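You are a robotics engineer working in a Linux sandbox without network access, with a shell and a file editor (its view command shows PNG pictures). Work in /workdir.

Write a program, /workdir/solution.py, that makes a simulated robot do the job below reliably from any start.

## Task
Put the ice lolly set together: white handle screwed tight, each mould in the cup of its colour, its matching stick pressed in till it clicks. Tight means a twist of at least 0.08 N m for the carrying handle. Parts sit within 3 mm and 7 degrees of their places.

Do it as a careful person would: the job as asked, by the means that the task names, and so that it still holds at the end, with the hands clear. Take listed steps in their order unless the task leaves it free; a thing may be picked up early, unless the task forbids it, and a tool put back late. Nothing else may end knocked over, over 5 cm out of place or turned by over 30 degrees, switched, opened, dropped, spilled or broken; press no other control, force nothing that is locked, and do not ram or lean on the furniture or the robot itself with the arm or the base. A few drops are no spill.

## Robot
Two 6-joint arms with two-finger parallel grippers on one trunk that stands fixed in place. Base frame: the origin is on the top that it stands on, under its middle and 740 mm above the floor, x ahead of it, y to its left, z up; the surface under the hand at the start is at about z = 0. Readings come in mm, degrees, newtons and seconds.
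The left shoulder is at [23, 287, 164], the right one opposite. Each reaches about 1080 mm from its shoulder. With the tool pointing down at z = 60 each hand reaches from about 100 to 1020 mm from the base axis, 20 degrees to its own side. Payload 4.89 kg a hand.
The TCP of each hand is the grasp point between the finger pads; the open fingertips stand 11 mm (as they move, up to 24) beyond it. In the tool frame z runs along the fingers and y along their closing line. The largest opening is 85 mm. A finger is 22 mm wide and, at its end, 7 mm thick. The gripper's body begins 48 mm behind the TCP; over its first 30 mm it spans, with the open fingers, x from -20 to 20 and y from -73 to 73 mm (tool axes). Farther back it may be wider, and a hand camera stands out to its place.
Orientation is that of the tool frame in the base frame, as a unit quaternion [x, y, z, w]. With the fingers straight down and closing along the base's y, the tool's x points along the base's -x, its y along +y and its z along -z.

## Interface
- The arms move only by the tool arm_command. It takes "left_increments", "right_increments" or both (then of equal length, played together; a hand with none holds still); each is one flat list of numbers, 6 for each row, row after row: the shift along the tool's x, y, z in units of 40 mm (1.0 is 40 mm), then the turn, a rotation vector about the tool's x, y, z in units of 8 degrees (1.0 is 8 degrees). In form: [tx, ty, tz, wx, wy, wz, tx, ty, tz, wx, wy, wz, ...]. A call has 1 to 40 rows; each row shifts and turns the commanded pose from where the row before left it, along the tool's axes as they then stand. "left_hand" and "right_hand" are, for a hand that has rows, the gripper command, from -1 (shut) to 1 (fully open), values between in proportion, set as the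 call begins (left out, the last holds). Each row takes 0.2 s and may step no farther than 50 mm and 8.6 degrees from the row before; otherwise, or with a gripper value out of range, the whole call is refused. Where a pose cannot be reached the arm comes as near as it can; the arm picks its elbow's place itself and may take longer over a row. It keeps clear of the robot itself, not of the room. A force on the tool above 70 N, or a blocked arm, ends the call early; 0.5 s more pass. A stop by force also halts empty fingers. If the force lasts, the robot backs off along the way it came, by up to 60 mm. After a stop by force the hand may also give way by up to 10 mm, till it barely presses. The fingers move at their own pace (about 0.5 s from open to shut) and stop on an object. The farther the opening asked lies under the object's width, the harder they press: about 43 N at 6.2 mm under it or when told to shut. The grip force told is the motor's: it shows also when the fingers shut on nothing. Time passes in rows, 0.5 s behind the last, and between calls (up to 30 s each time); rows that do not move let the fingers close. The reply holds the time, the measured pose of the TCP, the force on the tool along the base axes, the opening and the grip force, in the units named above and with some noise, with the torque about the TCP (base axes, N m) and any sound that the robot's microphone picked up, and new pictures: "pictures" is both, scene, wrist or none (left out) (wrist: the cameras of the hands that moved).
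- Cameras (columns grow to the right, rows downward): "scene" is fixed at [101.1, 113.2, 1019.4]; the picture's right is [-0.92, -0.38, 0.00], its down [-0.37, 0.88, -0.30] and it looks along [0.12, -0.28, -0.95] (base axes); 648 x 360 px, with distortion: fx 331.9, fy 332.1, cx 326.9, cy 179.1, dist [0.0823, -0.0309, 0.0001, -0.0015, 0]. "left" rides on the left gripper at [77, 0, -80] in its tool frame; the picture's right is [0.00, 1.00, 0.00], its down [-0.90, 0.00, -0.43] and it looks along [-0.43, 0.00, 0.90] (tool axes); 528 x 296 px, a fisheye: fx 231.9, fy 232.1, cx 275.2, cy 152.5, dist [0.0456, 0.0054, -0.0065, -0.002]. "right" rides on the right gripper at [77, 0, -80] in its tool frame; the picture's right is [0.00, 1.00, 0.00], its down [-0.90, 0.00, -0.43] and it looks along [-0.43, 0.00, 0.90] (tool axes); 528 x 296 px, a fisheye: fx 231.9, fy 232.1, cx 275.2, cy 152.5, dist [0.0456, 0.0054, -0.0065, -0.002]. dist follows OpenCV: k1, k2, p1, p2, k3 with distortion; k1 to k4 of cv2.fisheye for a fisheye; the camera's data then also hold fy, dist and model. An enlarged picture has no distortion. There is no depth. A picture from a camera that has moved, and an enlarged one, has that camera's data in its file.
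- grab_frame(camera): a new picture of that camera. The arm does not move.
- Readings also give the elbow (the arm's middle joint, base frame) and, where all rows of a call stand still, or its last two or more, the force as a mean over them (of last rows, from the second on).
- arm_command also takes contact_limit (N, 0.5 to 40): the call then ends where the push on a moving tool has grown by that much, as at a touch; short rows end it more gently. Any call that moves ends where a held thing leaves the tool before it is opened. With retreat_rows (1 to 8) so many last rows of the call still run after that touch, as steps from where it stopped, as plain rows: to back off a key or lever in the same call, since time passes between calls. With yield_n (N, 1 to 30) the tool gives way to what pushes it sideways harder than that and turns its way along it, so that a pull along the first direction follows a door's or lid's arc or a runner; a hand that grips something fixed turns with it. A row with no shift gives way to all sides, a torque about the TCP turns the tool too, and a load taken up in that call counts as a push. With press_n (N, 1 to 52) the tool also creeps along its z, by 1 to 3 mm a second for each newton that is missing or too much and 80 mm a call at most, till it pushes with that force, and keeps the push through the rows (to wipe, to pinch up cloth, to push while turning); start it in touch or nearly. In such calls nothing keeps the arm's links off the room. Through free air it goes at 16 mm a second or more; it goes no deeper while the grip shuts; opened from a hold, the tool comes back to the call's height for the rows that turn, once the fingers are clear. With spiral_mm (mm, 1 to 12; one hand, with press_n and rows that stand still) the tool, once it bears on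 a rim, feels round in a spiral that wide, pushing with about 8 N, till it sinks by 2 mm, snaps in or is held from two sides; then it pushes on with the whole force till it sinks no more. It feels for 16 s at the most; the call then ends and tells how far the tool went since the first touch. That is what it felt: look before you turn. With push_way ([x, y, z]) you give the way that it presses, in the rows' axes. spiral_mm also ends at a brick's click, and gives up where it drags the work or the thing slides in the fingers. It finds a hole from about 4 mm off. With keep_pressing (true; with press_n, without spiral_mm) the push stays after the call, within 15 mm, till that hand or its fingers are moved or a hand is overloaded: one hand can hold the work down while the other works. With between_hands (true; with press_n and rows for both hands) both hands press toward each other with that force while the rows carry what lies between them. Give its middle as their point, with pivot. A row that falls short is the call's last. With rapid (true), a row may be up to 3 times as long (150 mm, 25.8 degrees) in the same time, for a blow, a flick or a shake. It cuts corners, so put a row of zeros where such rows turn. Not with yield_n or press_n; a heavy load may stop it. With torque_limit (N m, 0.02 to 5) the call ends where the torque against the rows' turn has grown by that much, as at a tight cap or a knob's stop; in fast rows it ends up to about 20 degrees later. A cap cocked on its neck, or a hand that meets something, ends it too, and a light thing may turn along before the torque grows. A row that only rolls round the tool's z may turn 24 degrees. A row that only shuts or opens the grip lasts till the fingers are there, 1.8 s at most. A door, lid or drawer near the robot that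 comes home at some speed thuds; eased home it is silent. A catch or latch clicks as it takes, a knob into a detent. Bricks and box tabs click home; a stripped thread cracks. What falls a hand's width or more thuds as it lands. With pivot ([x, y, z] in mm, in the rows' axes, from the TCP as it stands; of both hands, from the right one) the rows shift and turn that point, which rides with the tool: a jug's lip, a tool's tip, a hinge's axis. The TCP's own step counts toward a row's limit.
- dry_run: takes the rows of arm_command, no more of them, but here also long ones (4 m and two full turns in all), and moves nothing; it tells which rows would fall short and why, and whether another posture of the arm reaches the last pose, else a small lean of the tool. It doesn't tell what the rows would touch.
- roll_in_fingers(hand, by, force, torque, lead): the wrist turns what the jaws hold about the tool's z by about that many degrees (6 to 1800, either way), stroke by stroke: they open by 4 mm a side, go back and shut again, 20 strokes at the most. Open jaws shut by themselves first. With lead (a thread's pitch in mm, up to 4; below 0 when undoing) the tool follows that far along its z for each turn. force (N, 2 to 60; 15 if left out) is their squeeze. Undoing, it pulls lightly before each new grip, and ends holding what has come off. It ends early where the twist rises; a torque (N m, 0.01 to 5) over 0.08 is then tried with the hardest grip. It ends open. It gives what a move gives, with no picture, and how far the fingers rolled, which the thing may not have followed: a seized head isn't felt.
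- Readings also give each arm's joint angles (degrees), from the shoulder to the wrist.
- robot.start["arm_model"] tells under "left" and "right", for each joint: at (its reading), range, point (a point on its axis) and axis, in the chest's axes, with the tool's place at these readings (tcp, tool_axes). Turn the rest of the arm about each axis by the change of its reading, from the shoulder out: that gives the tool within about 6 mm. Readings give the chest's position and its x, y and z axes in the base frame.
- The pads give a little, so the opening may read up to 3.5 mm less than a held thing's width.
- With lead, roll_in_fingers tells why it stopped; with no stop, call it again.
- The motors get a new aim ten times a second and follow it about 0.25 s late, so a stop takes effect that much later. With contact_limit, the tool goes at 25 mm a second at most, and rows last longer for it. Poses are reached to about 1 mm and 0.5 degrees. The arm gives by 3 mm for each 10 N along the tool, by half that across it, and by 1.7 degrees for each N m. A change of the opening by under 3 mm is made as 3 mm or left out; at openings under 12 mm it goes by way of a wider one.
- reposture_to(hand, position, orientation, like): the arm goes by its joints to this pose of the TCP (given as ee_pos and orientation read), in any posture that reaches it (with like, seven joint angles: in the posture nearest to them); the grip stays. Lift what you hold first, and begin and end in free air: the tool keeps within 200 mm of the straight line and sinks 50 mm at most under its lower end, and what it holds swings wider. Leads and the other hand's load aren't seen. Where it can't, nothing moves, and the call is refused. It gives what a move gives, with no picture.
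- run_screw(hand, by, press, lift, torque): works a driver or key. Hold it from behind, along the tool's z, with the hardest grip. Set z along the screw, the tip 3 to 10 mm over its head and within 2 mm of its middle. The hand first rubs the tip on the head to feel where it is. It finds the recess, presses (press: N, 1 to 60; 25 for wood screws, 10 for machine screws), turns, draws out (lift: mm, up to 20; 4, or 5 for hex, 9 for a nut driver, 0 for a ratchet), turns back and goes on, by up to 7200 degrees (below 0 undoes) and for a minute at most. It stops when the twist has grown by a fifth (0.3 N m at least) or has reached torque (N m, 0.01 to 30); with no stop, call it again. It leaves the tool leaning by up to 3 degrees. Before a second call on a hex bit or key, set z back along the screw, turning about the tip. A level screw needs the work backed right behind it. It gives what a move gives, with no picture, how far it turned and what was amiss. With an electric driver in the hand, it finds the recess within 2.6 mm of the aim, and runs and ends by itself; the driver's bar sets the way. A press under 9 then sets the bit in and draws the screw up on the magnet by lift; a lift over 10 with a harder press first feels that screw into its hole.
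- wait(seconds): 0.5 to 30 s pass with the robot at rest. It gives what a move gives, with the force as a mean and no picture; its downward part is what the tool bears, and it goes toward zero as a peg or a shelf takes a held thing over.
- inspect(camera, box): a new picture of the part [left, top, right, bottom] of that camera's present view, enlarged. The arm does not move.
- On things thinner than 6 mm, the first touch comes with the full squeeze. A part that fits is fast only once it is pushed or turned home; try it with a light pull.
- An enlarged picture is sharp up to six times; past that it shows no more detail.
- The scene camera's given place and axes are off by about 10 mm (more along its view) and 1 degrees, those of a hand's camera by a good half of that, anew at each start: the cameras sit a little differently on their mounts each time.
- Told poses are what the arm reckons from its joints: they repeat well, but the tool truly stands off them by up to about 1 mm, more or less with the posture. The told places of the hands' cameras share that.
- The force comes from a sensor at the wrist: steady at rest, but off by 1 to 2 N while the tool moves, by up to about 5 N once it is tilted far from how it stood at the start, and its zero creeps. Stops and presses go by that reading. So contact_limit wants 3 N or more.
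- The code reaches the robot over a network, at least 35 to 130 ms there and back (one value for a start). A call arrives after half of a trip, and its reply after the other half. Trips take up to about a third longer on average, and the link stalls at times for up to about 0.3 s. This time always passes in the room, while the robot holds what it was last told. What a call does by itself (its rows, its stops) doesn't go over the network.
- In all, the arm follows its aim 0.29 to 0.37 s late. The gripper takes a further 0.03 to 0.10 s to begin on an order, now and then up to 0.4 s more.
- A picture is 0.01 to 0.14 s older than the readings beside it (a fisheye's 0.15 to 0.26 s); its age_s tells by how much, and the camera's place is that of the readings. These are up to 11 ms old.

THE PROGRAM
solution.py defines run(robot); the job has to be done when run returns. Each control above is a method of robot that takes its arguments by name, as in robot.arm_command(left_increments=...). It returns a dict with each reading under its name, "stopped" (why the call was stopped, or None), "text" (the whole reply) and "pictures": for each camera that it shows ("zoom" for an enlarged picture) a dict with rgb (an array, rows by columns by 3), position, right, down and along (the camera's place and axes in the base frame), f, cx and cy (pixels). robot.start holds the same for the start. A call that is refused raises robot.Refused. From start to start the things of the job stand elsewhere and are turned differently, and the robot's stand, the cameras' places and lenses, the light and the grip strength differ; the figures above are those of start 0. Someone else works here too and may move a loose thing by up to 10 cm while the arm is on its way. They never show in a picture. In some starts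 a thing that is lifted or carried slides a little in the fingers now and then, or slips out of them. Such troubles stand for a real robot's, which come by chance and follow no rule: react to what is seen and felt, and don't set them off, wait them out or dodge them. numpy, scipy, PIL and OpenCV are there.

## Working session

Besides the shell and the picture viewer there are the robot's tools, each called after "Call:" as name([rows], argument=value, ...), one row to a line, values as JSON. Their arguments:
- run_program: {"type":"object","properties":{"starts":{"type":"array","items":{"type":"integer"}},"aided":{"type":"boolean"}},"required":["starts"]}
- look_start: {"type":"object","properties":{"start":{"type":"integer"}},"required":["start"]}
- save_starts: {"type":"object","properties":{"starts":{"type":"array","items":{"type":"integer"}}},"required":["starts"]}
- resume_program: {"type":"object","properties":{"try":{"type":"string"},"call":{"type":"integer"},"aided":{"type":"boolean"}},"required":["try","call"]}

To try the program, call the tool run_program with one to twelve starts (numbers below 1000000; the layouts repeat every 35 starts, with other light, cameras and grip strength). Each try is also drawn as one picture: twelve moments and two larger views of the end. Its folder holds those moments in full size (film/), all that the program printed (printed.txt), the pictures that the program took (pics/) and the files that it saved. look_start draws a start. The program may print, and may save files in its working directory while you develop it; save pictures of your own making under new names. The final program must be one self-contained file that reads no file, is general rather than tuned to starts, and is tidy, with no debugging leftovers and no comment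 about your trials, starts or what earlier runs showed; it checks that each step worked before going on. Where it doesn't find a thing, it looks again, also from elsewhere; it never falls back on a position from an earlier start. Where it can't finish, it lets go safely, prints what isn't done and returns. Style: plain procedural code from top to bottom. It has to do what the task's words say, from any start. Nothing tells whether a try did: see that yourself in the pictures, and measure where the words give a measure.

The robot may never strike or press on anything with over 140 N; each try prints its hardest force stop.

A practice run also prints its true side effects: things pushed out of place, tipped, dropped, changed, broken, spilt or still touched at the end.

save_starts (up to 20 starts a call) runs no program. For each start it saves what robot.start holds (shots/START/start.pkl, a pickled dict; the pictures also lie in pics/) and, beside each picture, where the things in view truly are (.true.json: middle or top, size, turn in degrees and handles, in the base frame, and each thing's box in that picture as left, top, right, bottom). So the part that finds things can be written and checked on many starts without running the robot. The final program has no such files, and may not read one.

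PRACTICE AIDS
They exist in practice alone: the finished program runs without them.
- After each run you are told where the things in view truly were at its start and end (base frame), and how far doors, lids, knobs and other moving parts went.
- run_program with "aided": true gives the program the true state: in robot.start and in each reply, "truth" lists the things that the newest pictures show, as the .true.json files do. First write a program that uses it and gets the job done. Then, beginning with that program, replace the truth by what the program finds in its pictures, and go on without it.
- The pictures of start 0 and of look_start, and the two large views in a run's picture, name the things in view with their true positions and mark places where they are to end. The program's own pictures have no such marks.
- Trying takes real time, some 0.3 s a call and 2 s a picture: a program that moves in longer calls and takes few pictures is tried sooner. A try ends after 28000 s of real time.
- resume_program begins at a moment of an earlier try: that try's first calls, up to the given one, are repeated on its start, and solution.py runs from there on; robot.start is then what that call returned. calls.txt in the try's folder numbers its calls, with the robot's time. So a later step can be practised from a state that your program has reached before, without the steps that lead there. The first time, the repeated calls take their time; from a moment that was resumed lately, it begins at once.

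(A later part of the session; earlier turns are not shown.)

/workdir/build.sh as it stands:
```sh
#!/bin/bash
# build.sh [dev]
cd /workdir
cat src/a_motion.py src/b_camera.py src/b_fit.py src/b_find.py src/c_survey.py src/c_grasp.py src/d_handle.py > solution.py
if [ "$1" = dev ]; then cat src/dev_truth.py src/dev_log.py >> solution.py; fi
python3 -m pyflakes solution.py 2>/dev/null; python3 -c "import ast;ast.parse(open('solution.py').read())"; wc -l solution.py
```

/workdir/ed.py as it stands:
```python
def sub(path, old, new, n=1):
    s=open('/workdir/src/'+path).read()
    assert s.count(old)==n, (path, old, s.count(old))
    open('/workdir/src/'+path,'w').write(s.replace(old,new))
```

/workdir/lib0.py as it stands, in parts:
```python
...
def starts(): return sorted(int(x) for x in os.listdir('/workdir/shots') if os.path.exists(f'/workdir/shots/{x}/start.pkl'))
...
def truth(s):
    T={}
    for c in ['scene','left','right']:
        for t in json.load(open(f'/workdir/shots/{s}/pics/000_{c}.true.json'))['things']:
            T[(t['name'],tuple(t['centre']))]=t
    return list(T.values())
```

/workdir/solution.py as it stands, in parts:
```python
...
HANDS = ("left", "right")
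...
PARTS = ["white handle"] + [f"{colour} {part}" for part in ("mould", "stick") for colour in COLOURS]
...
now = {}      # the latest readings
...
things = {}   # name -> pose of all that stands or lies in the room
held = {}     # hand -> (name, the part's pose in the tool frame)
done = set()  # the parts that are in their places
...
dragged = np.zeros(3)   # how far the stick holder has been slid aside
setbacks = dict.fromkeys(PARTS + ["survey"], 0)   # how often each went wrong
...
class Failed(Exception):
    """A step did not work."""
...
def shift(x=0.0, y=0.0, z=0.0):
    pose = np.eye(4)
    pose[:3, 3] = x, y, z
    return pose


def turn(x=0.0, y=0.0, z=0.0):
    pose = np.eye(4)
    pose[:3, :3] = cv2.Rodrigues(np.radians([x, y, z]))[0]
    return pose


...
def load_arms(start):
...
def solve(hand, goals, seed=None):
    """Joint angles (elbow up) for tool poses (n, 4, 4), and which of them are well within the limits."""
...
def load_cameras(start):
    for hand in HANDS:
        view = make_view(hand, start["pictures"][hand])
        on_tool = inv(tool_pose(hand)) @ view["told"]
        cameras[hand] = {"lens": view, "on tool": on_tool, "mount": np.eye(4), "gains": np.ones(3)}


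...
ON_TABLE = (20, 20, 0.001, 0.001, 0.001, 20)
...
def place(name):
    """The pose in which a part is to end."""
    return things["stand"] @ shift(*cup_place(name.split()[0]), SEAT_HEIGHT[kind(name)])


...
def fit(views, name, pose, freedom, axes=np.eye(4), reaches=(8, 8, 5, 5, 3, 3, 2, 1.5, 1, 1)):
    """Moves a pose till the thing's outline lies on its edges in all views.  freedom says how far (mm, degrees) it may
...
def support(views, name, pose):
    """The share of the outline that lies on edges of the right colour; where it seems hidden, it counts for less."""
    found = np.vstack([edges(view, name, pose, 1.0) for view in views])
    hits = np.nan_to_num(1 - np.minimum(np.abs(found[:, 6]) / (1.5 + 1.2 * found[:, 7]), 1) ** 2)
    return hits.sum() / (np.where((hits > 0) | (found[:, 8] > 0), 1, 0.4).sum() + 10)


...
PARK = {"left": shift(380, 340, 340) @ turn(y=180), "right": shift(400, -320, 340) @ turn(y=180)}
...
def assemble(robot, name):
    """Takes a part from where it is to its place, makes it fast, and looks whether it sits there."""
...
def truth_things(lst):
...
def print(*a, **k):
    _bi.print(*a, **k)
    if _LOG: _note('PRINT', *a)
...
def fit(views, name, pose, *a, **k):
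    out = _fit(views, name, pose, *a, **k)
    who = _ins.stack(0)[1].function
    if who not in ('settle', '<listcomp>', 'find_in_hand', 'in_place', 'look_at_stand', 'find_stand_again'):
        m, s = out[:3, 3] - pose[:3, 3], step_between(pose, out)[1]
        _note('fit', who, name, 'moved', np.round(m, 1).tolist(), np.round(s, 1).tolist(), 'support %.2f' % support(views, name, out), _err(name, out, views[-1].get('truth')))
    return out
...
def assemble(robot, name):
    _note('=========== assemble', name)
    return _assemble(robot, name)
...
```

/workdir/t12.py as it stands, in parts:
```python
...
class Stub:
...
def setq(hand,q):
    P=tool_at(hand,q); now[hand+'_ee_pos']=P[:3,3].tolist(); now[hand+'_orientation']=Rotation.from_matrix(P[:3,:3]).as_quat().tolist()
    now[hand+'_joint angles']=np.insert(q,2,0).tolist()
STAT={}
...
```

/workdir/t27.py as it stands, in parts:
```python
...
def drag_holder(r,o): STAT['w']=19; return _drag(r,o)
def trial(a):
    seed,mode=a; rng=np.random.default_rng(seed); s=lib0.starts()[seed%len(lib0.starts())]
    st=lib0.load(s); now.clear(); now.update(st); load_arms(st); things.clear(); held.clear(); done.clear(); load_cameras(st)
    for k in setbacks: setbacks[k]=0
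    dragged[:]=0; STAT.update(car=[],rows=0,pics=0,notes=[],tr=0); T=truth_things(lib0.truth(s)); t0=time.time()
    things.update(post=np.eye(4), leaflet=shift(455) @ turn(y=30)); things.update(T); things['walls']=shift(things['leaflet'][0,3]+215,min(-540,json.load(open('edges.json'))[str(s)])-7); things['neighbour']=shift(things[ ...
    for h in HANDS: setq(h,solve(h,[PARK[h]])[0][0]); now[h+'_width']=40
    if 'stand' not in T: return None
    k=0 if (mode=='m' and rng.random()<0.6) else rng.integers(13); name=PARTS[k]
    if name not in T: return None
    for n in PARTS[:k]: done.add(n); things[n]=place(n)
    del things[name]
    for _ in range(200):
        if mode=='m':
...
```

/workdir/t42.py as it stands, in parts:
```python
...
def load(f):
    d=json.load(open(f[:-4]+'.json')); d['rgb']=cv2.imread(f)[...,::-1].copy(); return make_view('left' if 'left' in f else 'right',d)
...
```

Call:
run_program(starts=[226,229,235], aided=true)

```text
start 226: the program ran to its end; ended at 583 s after 255 calls; force stops 0; side effects: none; picture: runs/045_start226/film.png
truly, at the start (base frame, mm): lolly stand middle [260.0, -37.0, 19.0], turned -167.0 degrees; yellow lolly mould middle [282.0, 150.0, 41.0], turned 142.0 degrees; green lolly mould middle [460.0, 121.0, 41.0], turned 163.0 degrees; orange lolly mould middle [487.0, 227.0, 41.0], turned -90.0 degrees; pink lolly mould middle [250.0, 252.0, 41.0], turned 84.0 degrees; blue lolly mould middle [352.0, 288.0, 41.0], turned 92.0 degrees; purple lolly mould middle [35.0, 199.0, 41.0], turned 129.0 degrees; carrying handle middle [357.0, 163.0, 16.0], turned -90.0 degrees; yellow lolly stick middle [387.0, -240.0, 57.0], turned -90.0 degrees; green lolly stick middle [243.0, -311.0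, 57.0], turned -90.0 degrees; orange lolly stick middle [163.0, -272.0, 24.0], turned -66.0 degrees; pink lolly stick middle [464.0, -354.0, 23.0], turned -154.0 degrees; blue lolly stick middle [448.0, -80.0, 24.0], turned 59.0 degrees; purple lolly stick middle [315.0, -360.0, 23.0], turned 123.0 degrees; leaflet middle [598.0, -56.0, 133.0], turned -90.0 degrees; stick holder middle [315.0, -275.0, 31.0], turned -90.0 degrees
truly, at the end (base frame, mm): lolly stand middle [260.0, -37.0, 19.0], turned -167.0 degrees; yellow lolly mould middle [282.0, 150.0, 41.0], turned 142.0 degrees; green lolly mould middle [460.0, 121.0, 41.0], turned 163.0 degrees; orange lolly mould middle [487.0, 227.0, 41.0], turned -90.0 degrees; pink lolly mould middle [250.0, 252.0, 41.0], turned 84.0 degrees; blue lolly mould middle [352.0, 288.0, 41.0], turned 92.0 degrees; purple lolly mould middle [220.0, 6.0, 49.0], turned -16.0 degrees; carrying handle middle [357.0, 163.0, 16.0], turned -90.0 degrees; yellow lolly stick middle [386.0, -336.0, 57.0], turned -90.0 degrees; green lolly stick middle [241.0, -406.0, 57.0], turned -89.0 degrees; orange lolly stick middle [163.0, -272.0, 24.0], turned -66.0 degrees; pink lolly stick middle [466.0, -356.0, 23.0], turned -128.0 degrees; blue lolly stick middle [448.0, -80.0, 24.0], turned 59.0 degrees; purple lolly stick middle [220.0, 6.0, 85.0], turned -166.0 degrees; stick holder middle [313.0, -371.0, 31.0], turned -90.0 degrees; small lemon half middle [350.0, 360.0, 18.0], turned -90.0 degrees
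hidden purple stick [ 315. -360.] holder [ 314. -360.]
purple stick: there was no room to take hold of the purple stick
purple stick: there was no room to take hold of the purple stick
Not done: white handle, yellow mould, green mould, orange mould, pink mould, blue mould, yellow stick, green stick, orange stick, pink stick, blue stick
calls 255 t 582.9 real 970

start 229: the program ran to its end; ended at 956 s after 480 calls; force stops 0; side effects: none; picture: runs/045_start229/film.png
truly, at the start (base frame, mm): lolly stand middle [329.0, -6.0, 19.0], turned -162.0 degrees; yellow lolly mould middle [398.0, 249.0, 41.0], turned -115.0 degrees; green lolly mould middle [14.0, 185.0, 41.0], turned -109.0 degrees; orange lolly mould middle [161.0, 204.0, 41.0], turned 147.0 degrees; pink lolly mould middle [160.0, 104.0, 41.0], turned 136.0 degrees; blue lolly mould middle [375.0, 167.0, 41.0], turned 6.0 degrees; purple lolly mould middle [236.0, 208.0, 41.0], turned 53.0 degrees; carrying handle middle [326.0, 293.0, 16.0], turned 102.0 degrees; yellow lolly stick middle [332.0, -164.0, 57.0], turned -90.0 degrees; green lolly stick middle [434.0, -236.0, 24.0], turned 87.0 degrees; orange lolly stick middle [116.0, -189.0, 24.0], turned 39.0 degrees; pink lolly stick middle [332.0, -236.0, 57.0], turned -90.0 degrees; blue lolly stick middle [225.0, -350.0, 23.0], turned -128.0 degrees; purple lolly stick middle [138.0, -55.0, 23.0], turned 13.0 degrees; leaflet middle [561.0, 23.0, 133.0], turned -89.0 degrees; stick holder middle [260.0, -200.0, 31.0], turned -90.0 degrees
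truly, at the end (base frame, mm): lolly stand middle [331.0, -5.0, 19.0], turned -162.0 degrees; yellow lolly mould middle [274.0, -24.0, 49.0], turned -6.0 degrees; green lolly mould middle [319.0, -65.0, 49.0], turned 121.0 degrees; orange lolly mould middle [375.0, -45.0, 49.0], turned 38.0 degrees; pink lolly mould middle [388.0, 14.0, 49.0], turned -87.0 degrees; blue lolly mould middle [342.0, 54.0, 49.0], turned -7.0 degrees; purple lolly mould middle [286.0, 35.0, 49.0], turned 116.0 degrees; carrying handle middle [331.0, -5.0, 86.0], turned 33.0 degrees; yellow lolly stick middle [274.0, -24.0, 85.0], turned -161.0 degrees; green lolly stick middle [319.0, -65.0, 85.0], turned 18.0 degrees; orange lolly stick middle [375.0, -45.0, 85.0], turned 19.0 degrees; pink lolly stick middle [388.0, 14.0, 85.0], turned 19.0 degrees; blue lolly stick middle [342.0, 54.0, 85.0], turned -161.0 degrees; purple lolly stick middle [286.0, 35.0, 85.0], turned -162.0 degrees; small lemon half middle [300.0, 410.0, 18.0], turned -90.0 degrees; stick holder middle [260.0, -200.0, 31.0], turned -90.0 degrees
survey: there is no room to slide the stick holder
pink mould: the left hand did not arrive (stopped in row 8 (left hand): the held thing left the tool; the commanded pose is now the measured one)
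The set is put together.
calls 480 t 955.8 real 1769

start 235: the program ran to its end; ended at 877 s after 448 calls; force stops 0; side effects: none; picture: runs/045_start235/film.png
truly, at the start (base frame, mm): lolly stand middle [250.0, 15.0, 19.0], turned -90.0 degrees; yellow lolly mould middle [241.0, 271.0, 41.0], turned 95.0 degrees; green lolly mould middle [222.0, 360.0, 41.0], turned 122.0 degrees; orange lolly mould middle [404.0, 228.0, 41.0], turned 70.0 degrees; pink lolly mould middle [91.0, 58.0, 41.0], turned -165.0 degrees; blue lolly mould middle [85.0, 201.0, 41.0], turned -75.0 degrees; purple lolly mould middle [377.0, 150.0, 41.0], turned -146.0 degrees; carrying handle middle [391.0, 9.0, 16.0], turned 70.0 degrees; yellow lolly stick middle [146.0, -297.0, 24.0], turned -174.0 degrees; green lolly stick middle [249.0, -265.0, 24.0], turned 62.0 degrees; orange lolly stick middle [236.0, 160.0, 24.0], turned 65.0 degrees; pink lolly stick middle [414.0, -91.0, 23.0], turned 61.0 degrees; blue lolly stick middle [247.0, -207.0, 57.0], turned -93.0 degrees; purple lolly stick middle [360.0, -283.0, 24.0], turned 53.0 degrees; leaflet middle [559.0, 28.0, 133.0], turned -93.0 degrees; small lemon half middle [300.0, 410.0, 18.0], turned -90.0 degrees
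truly, at the end (base frame, mm): lolly stand middle [250.0, 16.0, 19.0], turned -94.0 degrees; yellow lolly mould middle [246.0, -44.0, 49.0], turned -84.0 degrees; green lolly mould middle [300.0, -19.0, 49.0], turned 115.0 degrees; orange lolly mould middle [304.0, 41.0, 49.0], turned 33.0 degrees; pink lolly mould middle [253.0, 75.0, 49.0], turned -129.0 degrees; blue lolly mould middle [200.0, 49.0, 49.0], turned 45.0 degrees; purple lolly mould middle [195.0, -11.0, 49.0], turned -17.0 degrees; carrying handle middle [250.0, 16.0, 86.0], turned -159.0 degrees; yellow lolly stick middle [246.0, -44.0, 85.0], turned 85.0 degrees; green lolly stick middle [300.0, -19.0, 85.0], turned 86.0 degrees; orange lolly stick middle [304.0, 41.0, 85.0], turned 86.0 degrees; pink lolly stick middle [253.0, 75.0, 85.0], turned -94.0 degrees; blue lolly stick middle [200.0, 49.0, 85.0], turned 73.0 degrees; purple lolly stick middle [195.0, -11.0, 85.0], turned 86.0 degrees; small lemon half middle [300.0, 410.0, 18.0], turned -90.0 degrees; stick holder middle [249.0, -171.0, 31.0], turned -93.0 degrees
survey: there is no room to slide the stick holder
The set is put together.
calls 448 t 877.4 real 1621
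```

```bash
cd /workdir && cat > t54.py <<'E'
s=open('t27.py').read(); exec(s[:s.index("def trial")])
for L in lib0.starts()[::3]:
    st=lib0.load(L); now.clear(); now.update(st); load_arms(st); things.clear(); held.clear(); done.clear(); load_cameras(st); dragged[:]=0
    STAT.update(car=[],rows=0,pics=0,notes=[],tr=0); T=truth_things(lib0.truth(L))
    if 'holder' not in T or 'stand' not in T: continue
    things.update(post=np.eye(4), leaflet=shift(455) @ turn(y=30)); things.update(T); things['walls']=shift(things['leaflet'][0,3]+215,min(-540,json.load(open('edges.json'))[str(L)])-7); things['neighbour']=shift(things['leaflet'][0,3],json.load(open('neigh.json'))[str(L%35)])
    for h in HANDS: setq(h,solve(h,[PARK[h]])[0][0]); now[h+'_width']=40
    for n in PARTS[:-1]: done.add(n); things[n]=place(n)
    things.pop(PARTS[-1],None); setbacks[PARTS[-1]]=1; log=[]; t=time.time()
    for i in range(2):
        try: assemble(Stub(),PARTS[-1])
        except Failed as e: log.append((str(e)[-18:],np.round(dragged[:2]).tolist()))
    try: drag_holder(Stub(), np.linspace(-dragged, -dragged / 2, 8)); log.append(np.round(dragged[:2]).tolist())
    except Failed as e: log.append(str(e))
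    print(L,log,round(time.time()-t),STAT['notes'])
E
python t54.py; ./build.sh; diff solution_040.py solution.py; awk 'length>120' solution.py
```

```text
0 [('was not to be seen', [-9.0, -120.0]), ('was not to be seen', [-9.0, -120.0]), [-0.0, -0.0]] 1 []
3 [('was not to be seen', [-9.0, -120.0]), ('was not to be seen', [-9.0, -120.0]), [-0.0, 0.0]] 0 []
10 [('was not to be seen', [-9.0, -120.0]), ('was not to be seen', [-9.0, -120.0]), [-0.0, 0.0]] 0 []
13 [('was not to be seen', [-9.0, -120.0]), ('was not to be seen', [-9.0, -120.0]), [-0.0, 0.0]] 0 []
16 [('was not to be seen', [-9.0, -120.0]), ('was not to be seen', [-9.0, -120.0]), [-0.0, -0.0]] 0 []
19 [('was not to be seen', [28.0, -117.0]), ('was not to be seen', [28.0, -117.0]), [-0.0, -0.0]] 0 []
22 [('was not to be seen', [-9.0, -120.0]), ('was not to be seen', [-9.0, -120.0]), [-0.0, 0.0]] 0 []
25 [('was not to be seen', [9.0, -120.0]), ('was not to be seen', [9.0, -120.0]), [-0.0, 0.0]] 1 []
28 [('was not to be seen', [-9.0, -120.0]), ('was not to be seen', [-9.0, -120.0]), [-0.0, 0.0]] 0 []
31 [('was not to be seen', [-9.0, -120.0]), ('was not to be seen', [-9.0, -120.0]), [-0.0, 0.0]] 1 []
1630 solution.py
55a56
> dragged = np.zeros(3)   # how far the stick holder has been slid aside
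969a971,974
> # For the stick holder: one finger in a hole, the other beside the edge of its top.
> HOLDER_GRASPS = np.array([turn(z=side) @ shift(56.5, y, 77) @ turn(z=roll) @ turn(y=180)
>                           for side in (0, 180) for y in (-72, 0, 72) for roll in (90, -90)])
> HOLDER_OPENING = 34
1086,1087c1091,1092
<     """The hand, the tool's pose in the part's frame, and the opening with which to pick up a part.  The more often it
<     has gone wrong, the more the choice is varied."""
---
>     """The hand, the tool's pose in the part's frame, and the opening with which to pick up a part; None if there is no
>     way.  The more often it has gone wrong, the more the choice is varied."""
1104c1109,1139
<     raise Failed(f"no way to take hold of the {name}")
---
>     return None
> 
> 
> def moving_with_holder():
>     """The stick holder and the sticks that stand in it."""
>     middles = np.array([pose[:3, 3] for pose in things.values()])
>     return ["holder"] + [name for name, gap in zip(things, distance_to("holder", things["holder"], middles)) if gap < 3]
> 
> 
> def holder_can_slide(offset):
>     """Whether the stick holder keeps clear of all other things, and of the arms' feet, on its way to an offset."""
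>     grid = np.mgrid[-66:67:11, -104:105:8, 3:60:14].reshape(3, -1).T
>     solid = apply(things["holder"], grid[distance_to("holder", np.eye(4), grid) < 1])
>     swept = solid + np.linspace(0, 1, 15)[:, None, None] * offset
>     gaps = [distance_to(name, things[name], swept) for name in set(things) - set(moving_with_holder())]
>     gaps += [np.linalg.norm((swept - arms[hand]["points"][0])[..., :2], axis=-1) - 100 for hand in HANDS]
>     return all(gap.min() > min(gap[0].min() - 2, 6) for gap in gaps)
> 
> 
> def choose_drag(offsets):
>     """The first of the offsets by which the stick holder can be slid, with the hand and the grasp for that."""
>     goals = things["holder"] @ HOLDER_GRASPS
>     for offset in filter(holder_can_slide, offsets):
>         ways = approach(goals, (100, 0)) + [shift(*offset / 2) @ goals] + approach(shift(*offset) @ goals, (0, 80))
>         gaps = np.array([np.minimum(rate(hand, ways[:2], HOLDER_OPENING, ignore=["holder"]),
>                                     rate(hand, ways, HOLDER_OPENING, ignore=moving_with_holder())) for hand in HANDS])
>         if gaps.max() > 5:
>             scores = np.minimum(gaps, 20) - np.abs(HOLDER_GRASPS[:, 1, 3]) / 20 + DICE.uniform(0, 3, gaps.shape)
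>             hand, grasp = np.unravel_index(np.where(gaps > 5, scores, -np.inf).argmax(), gaps.shape)
>             return offset, HANDS[hand], HOLDER_GRASPS[grasp]
>     raise Failed("there is no room to slide the stick holder")
1235a1271,1303
> def drag_holder(robot, offsets):
>     """Slides the stick holder over the table, by the first of the offsets that there is room for."""
>     offset, hand, grasp = choose_drag(offsets)
>     park(robot, OTHER[hand])
>     set_opening(robot, hand, HOLDER_OPENING)
>     travel(robot, hand, things["holder"] @ grasp @ shift(z=-100), rest=2)
>     views = [close_view(robot, hand, extent("holder", things["holder"]), 8)]
>     things["holder"] = fit(views, "holder", things["holder"], ON_TABLE)
>     goal = things["holder"] @ grasp
>     slide(robot, hand, goal @ shift(z=-20))
>     slide(robot, hand, goal, step=4, contact_limit=4)
>     if alike(tool_pose(hand), goal, 3, 3) and 13 < set_opening(robot, hand, 0) < 25:
>         slide(robot, hand, shift(*offset) @ goal, step=5, contact_limit=10)
>         moved = (tool_pose(hand) - goal)[:3, 3] * [1, 1, 0]
>         things.update({name: shift(*moved) @ things[name] for name in moving_with_holder()})
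>         dragged[:] += moved
>     arrived = alike(tool_pose(hand), shift(*offset) @ goal, 5, 3)
>     set_opening(robot, hand, HOLDER_OPENING)
>     back_off(robot, hand, 80)
>     if not arrived:
>         raise Failed("the stick holder did not slide all the way")
> 
> 
> def uncover(robot, points):
>     """Slides the stick holder away from the points, if they lie under or beside it."""
>     level_with_top = points * [1, 1, 0] + 59 * UP
>     offsets = np.array([(*length * way, 0) for length in range(0, 161, 20) for way in RING])
>     room = np.minimum(distance_to("holder", things["holder"], level_with_top - offsets[:, None]).min(axis=1), 50)
>     order = np.argsort(np.linalg.norm(offsets, axis=1) / 5 - room)
>     if room[0] < 35:
>         drag_holder(robot, offsets[order[room[order] > room[0] + 10]])
> 
> 
1239c1307,1312
<         hand, grasp, opening = choose_grasp(robot, name)
---
>         choice = choose_grasp(robot, name)
>         if choice is None:
>             if setbacks[name] and "holder" in things:
>                 uncover(robot, extent(name, things[name]))
>             raise Failed(f"there was no room to take hold of the {name}")
>         hand, grasp, opening = choice
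1476c1549,1551
<         raise Failed(f"the {name} is not to be seen")
---
>         if setbacks[name] and "holder" in things and np.linalg.norm(dragged) < 60:
>             uncover(robot, things["holder"][None, :3, 3])
>         raise Failed(f"the {name} was not to be seen")
1504c1579
<     the stand, else the least troublesome."""
---
>     the stand, else the least troublesome.  A mould that keeps failing waits till the sticks are out of its way."""
1506a1582
>     todo = [name for name in todo if kind(name) != "mould" or setbacks[name] < PATIENCE - 3] or todo
1533c1609,1614
<             if not next_part():
---
>             if next_part():
>                 while name := next_part():
>                     assemble(robot, name)
>             elif np.linalg.norm(dragged) > 15:
>                 drag_holder(robot, np.linspace(-dragged, -dragged / 2, 8))
>             else:
1535,1536d1615
<             while name := next_part():
<                 assemble(robot, name)
1548a1628,1629
>     if np.linalg.norm(dragged) > 15:
>         missing.append("putting the stick holder back")
```

```bash
cd /workdir && python - <<'E'
from ed import sub
sub('d_handle.py','''    things["holder"] = fit(views, "holder", things["holder"], ON_TABLE)
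    goal = things["holder"] @ grasp
''','''    things["holder"] = fit(views, "holder", things["holder"], ON_TABLE)
    if support(views, "holder", things["holder"]) < 0.55:
        raise Failed("the stick holder is not where it was")
    goal = things["holder"] @ grasp
''')
E
grep -h "fit drag_holder" runs/04[345]_*/log.txt | cut -c1-120; ./build.sh; cp solution.py solution_046.py; rm -rf src_046; cp -r src src_046
```

```text
   # fit drag_holder holder moved [0.4, 0.1, -0.0] [-0.0, -0.0, 0.3] support 0.90 err [0.8, -1.1, 0.0] tilt 0.0/0.0
   # fit drag_holder holder moved [0.8, 0.5, -0.0] [-0.0, -0.0, 0.3] support 0.92 err [-0.1, -0.2, -0.0] tilt 0.0/0.0
   # fit drag_holder holder moved [0.9, -0.2, -0.0] [-0.0, -0.0, 0.3] support 0.93 err [0.6, 0.2, -0.0] tilt 0.0/0.0
   # fit drag_holder holder moved [-0.4, 0.8, -0.0] [-0.0, 0.0, 0.2] support 0.91 err [-0.3, 1.2, -0.0] tilt 0.0/0.0
   # fit drag_holder holder moved [-0.3, 0.5, -0.0] [-0.0, -0.0, 0.1] support 0.93 err [0.0, 0.6, 0.0] tilt 0.0/0.0
   # fit drag_holder holder moved [0.7, 0.5, 0.0] [0.0, 0.0, 0.3] support 0.89 err [0.1, 1.5, -0.0] tilt 0.0/0.0
   # fit drag_holder holder moved [-0.0, 0.3, 0.0] [0.0, 0.0, -0.1] support 0.94 err [-0.0, 0.3, -0.0] tilt 0.0/0.0
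   # fit drag_holder holder moved [-0.2, 0.9, -0.0] [-0.0, 0.0, 0.1] support 0.94 err [-0.1, 0.9, -0.0] tilt 0.0/0.0
   # fit drag_holder holder moved [-0.1, 0.3, -0.0] [-0.0, -0.0, 0.2] support 0.90 err [0.3, -0.9, 0.0] tilt 0.0/0.0
   # fit drag_holder holder moved [0.2, -0.6, -0.0] [-0.0, -0.0, 0.2] support 0.91 err [-0.1, -1.2, -0.0] tilt 0.0/0.0
   # fit drag_holder holder moved [-0.0, -0.4, -0.0] [-0.0, -0.0, 0.2] support 0.91 err [0.3, -0.1, -0.0] tilt 0.0/0.0
   # fit drag_holder holder moved [-0.3, 0.0, 0.0] [-0.0, -0.0, 0.3] support 0.90 err [0.0, -0.8, 0.0] tilt 0.0/0.0
   # fit drag_holder holder moved [-0.4, -0.6, -0.0] [0.0, 0.0, 0.2] support 0.89 err [0.1, -0.3, -0.0] tilt 0.0/0.0
1632 solution.py
```

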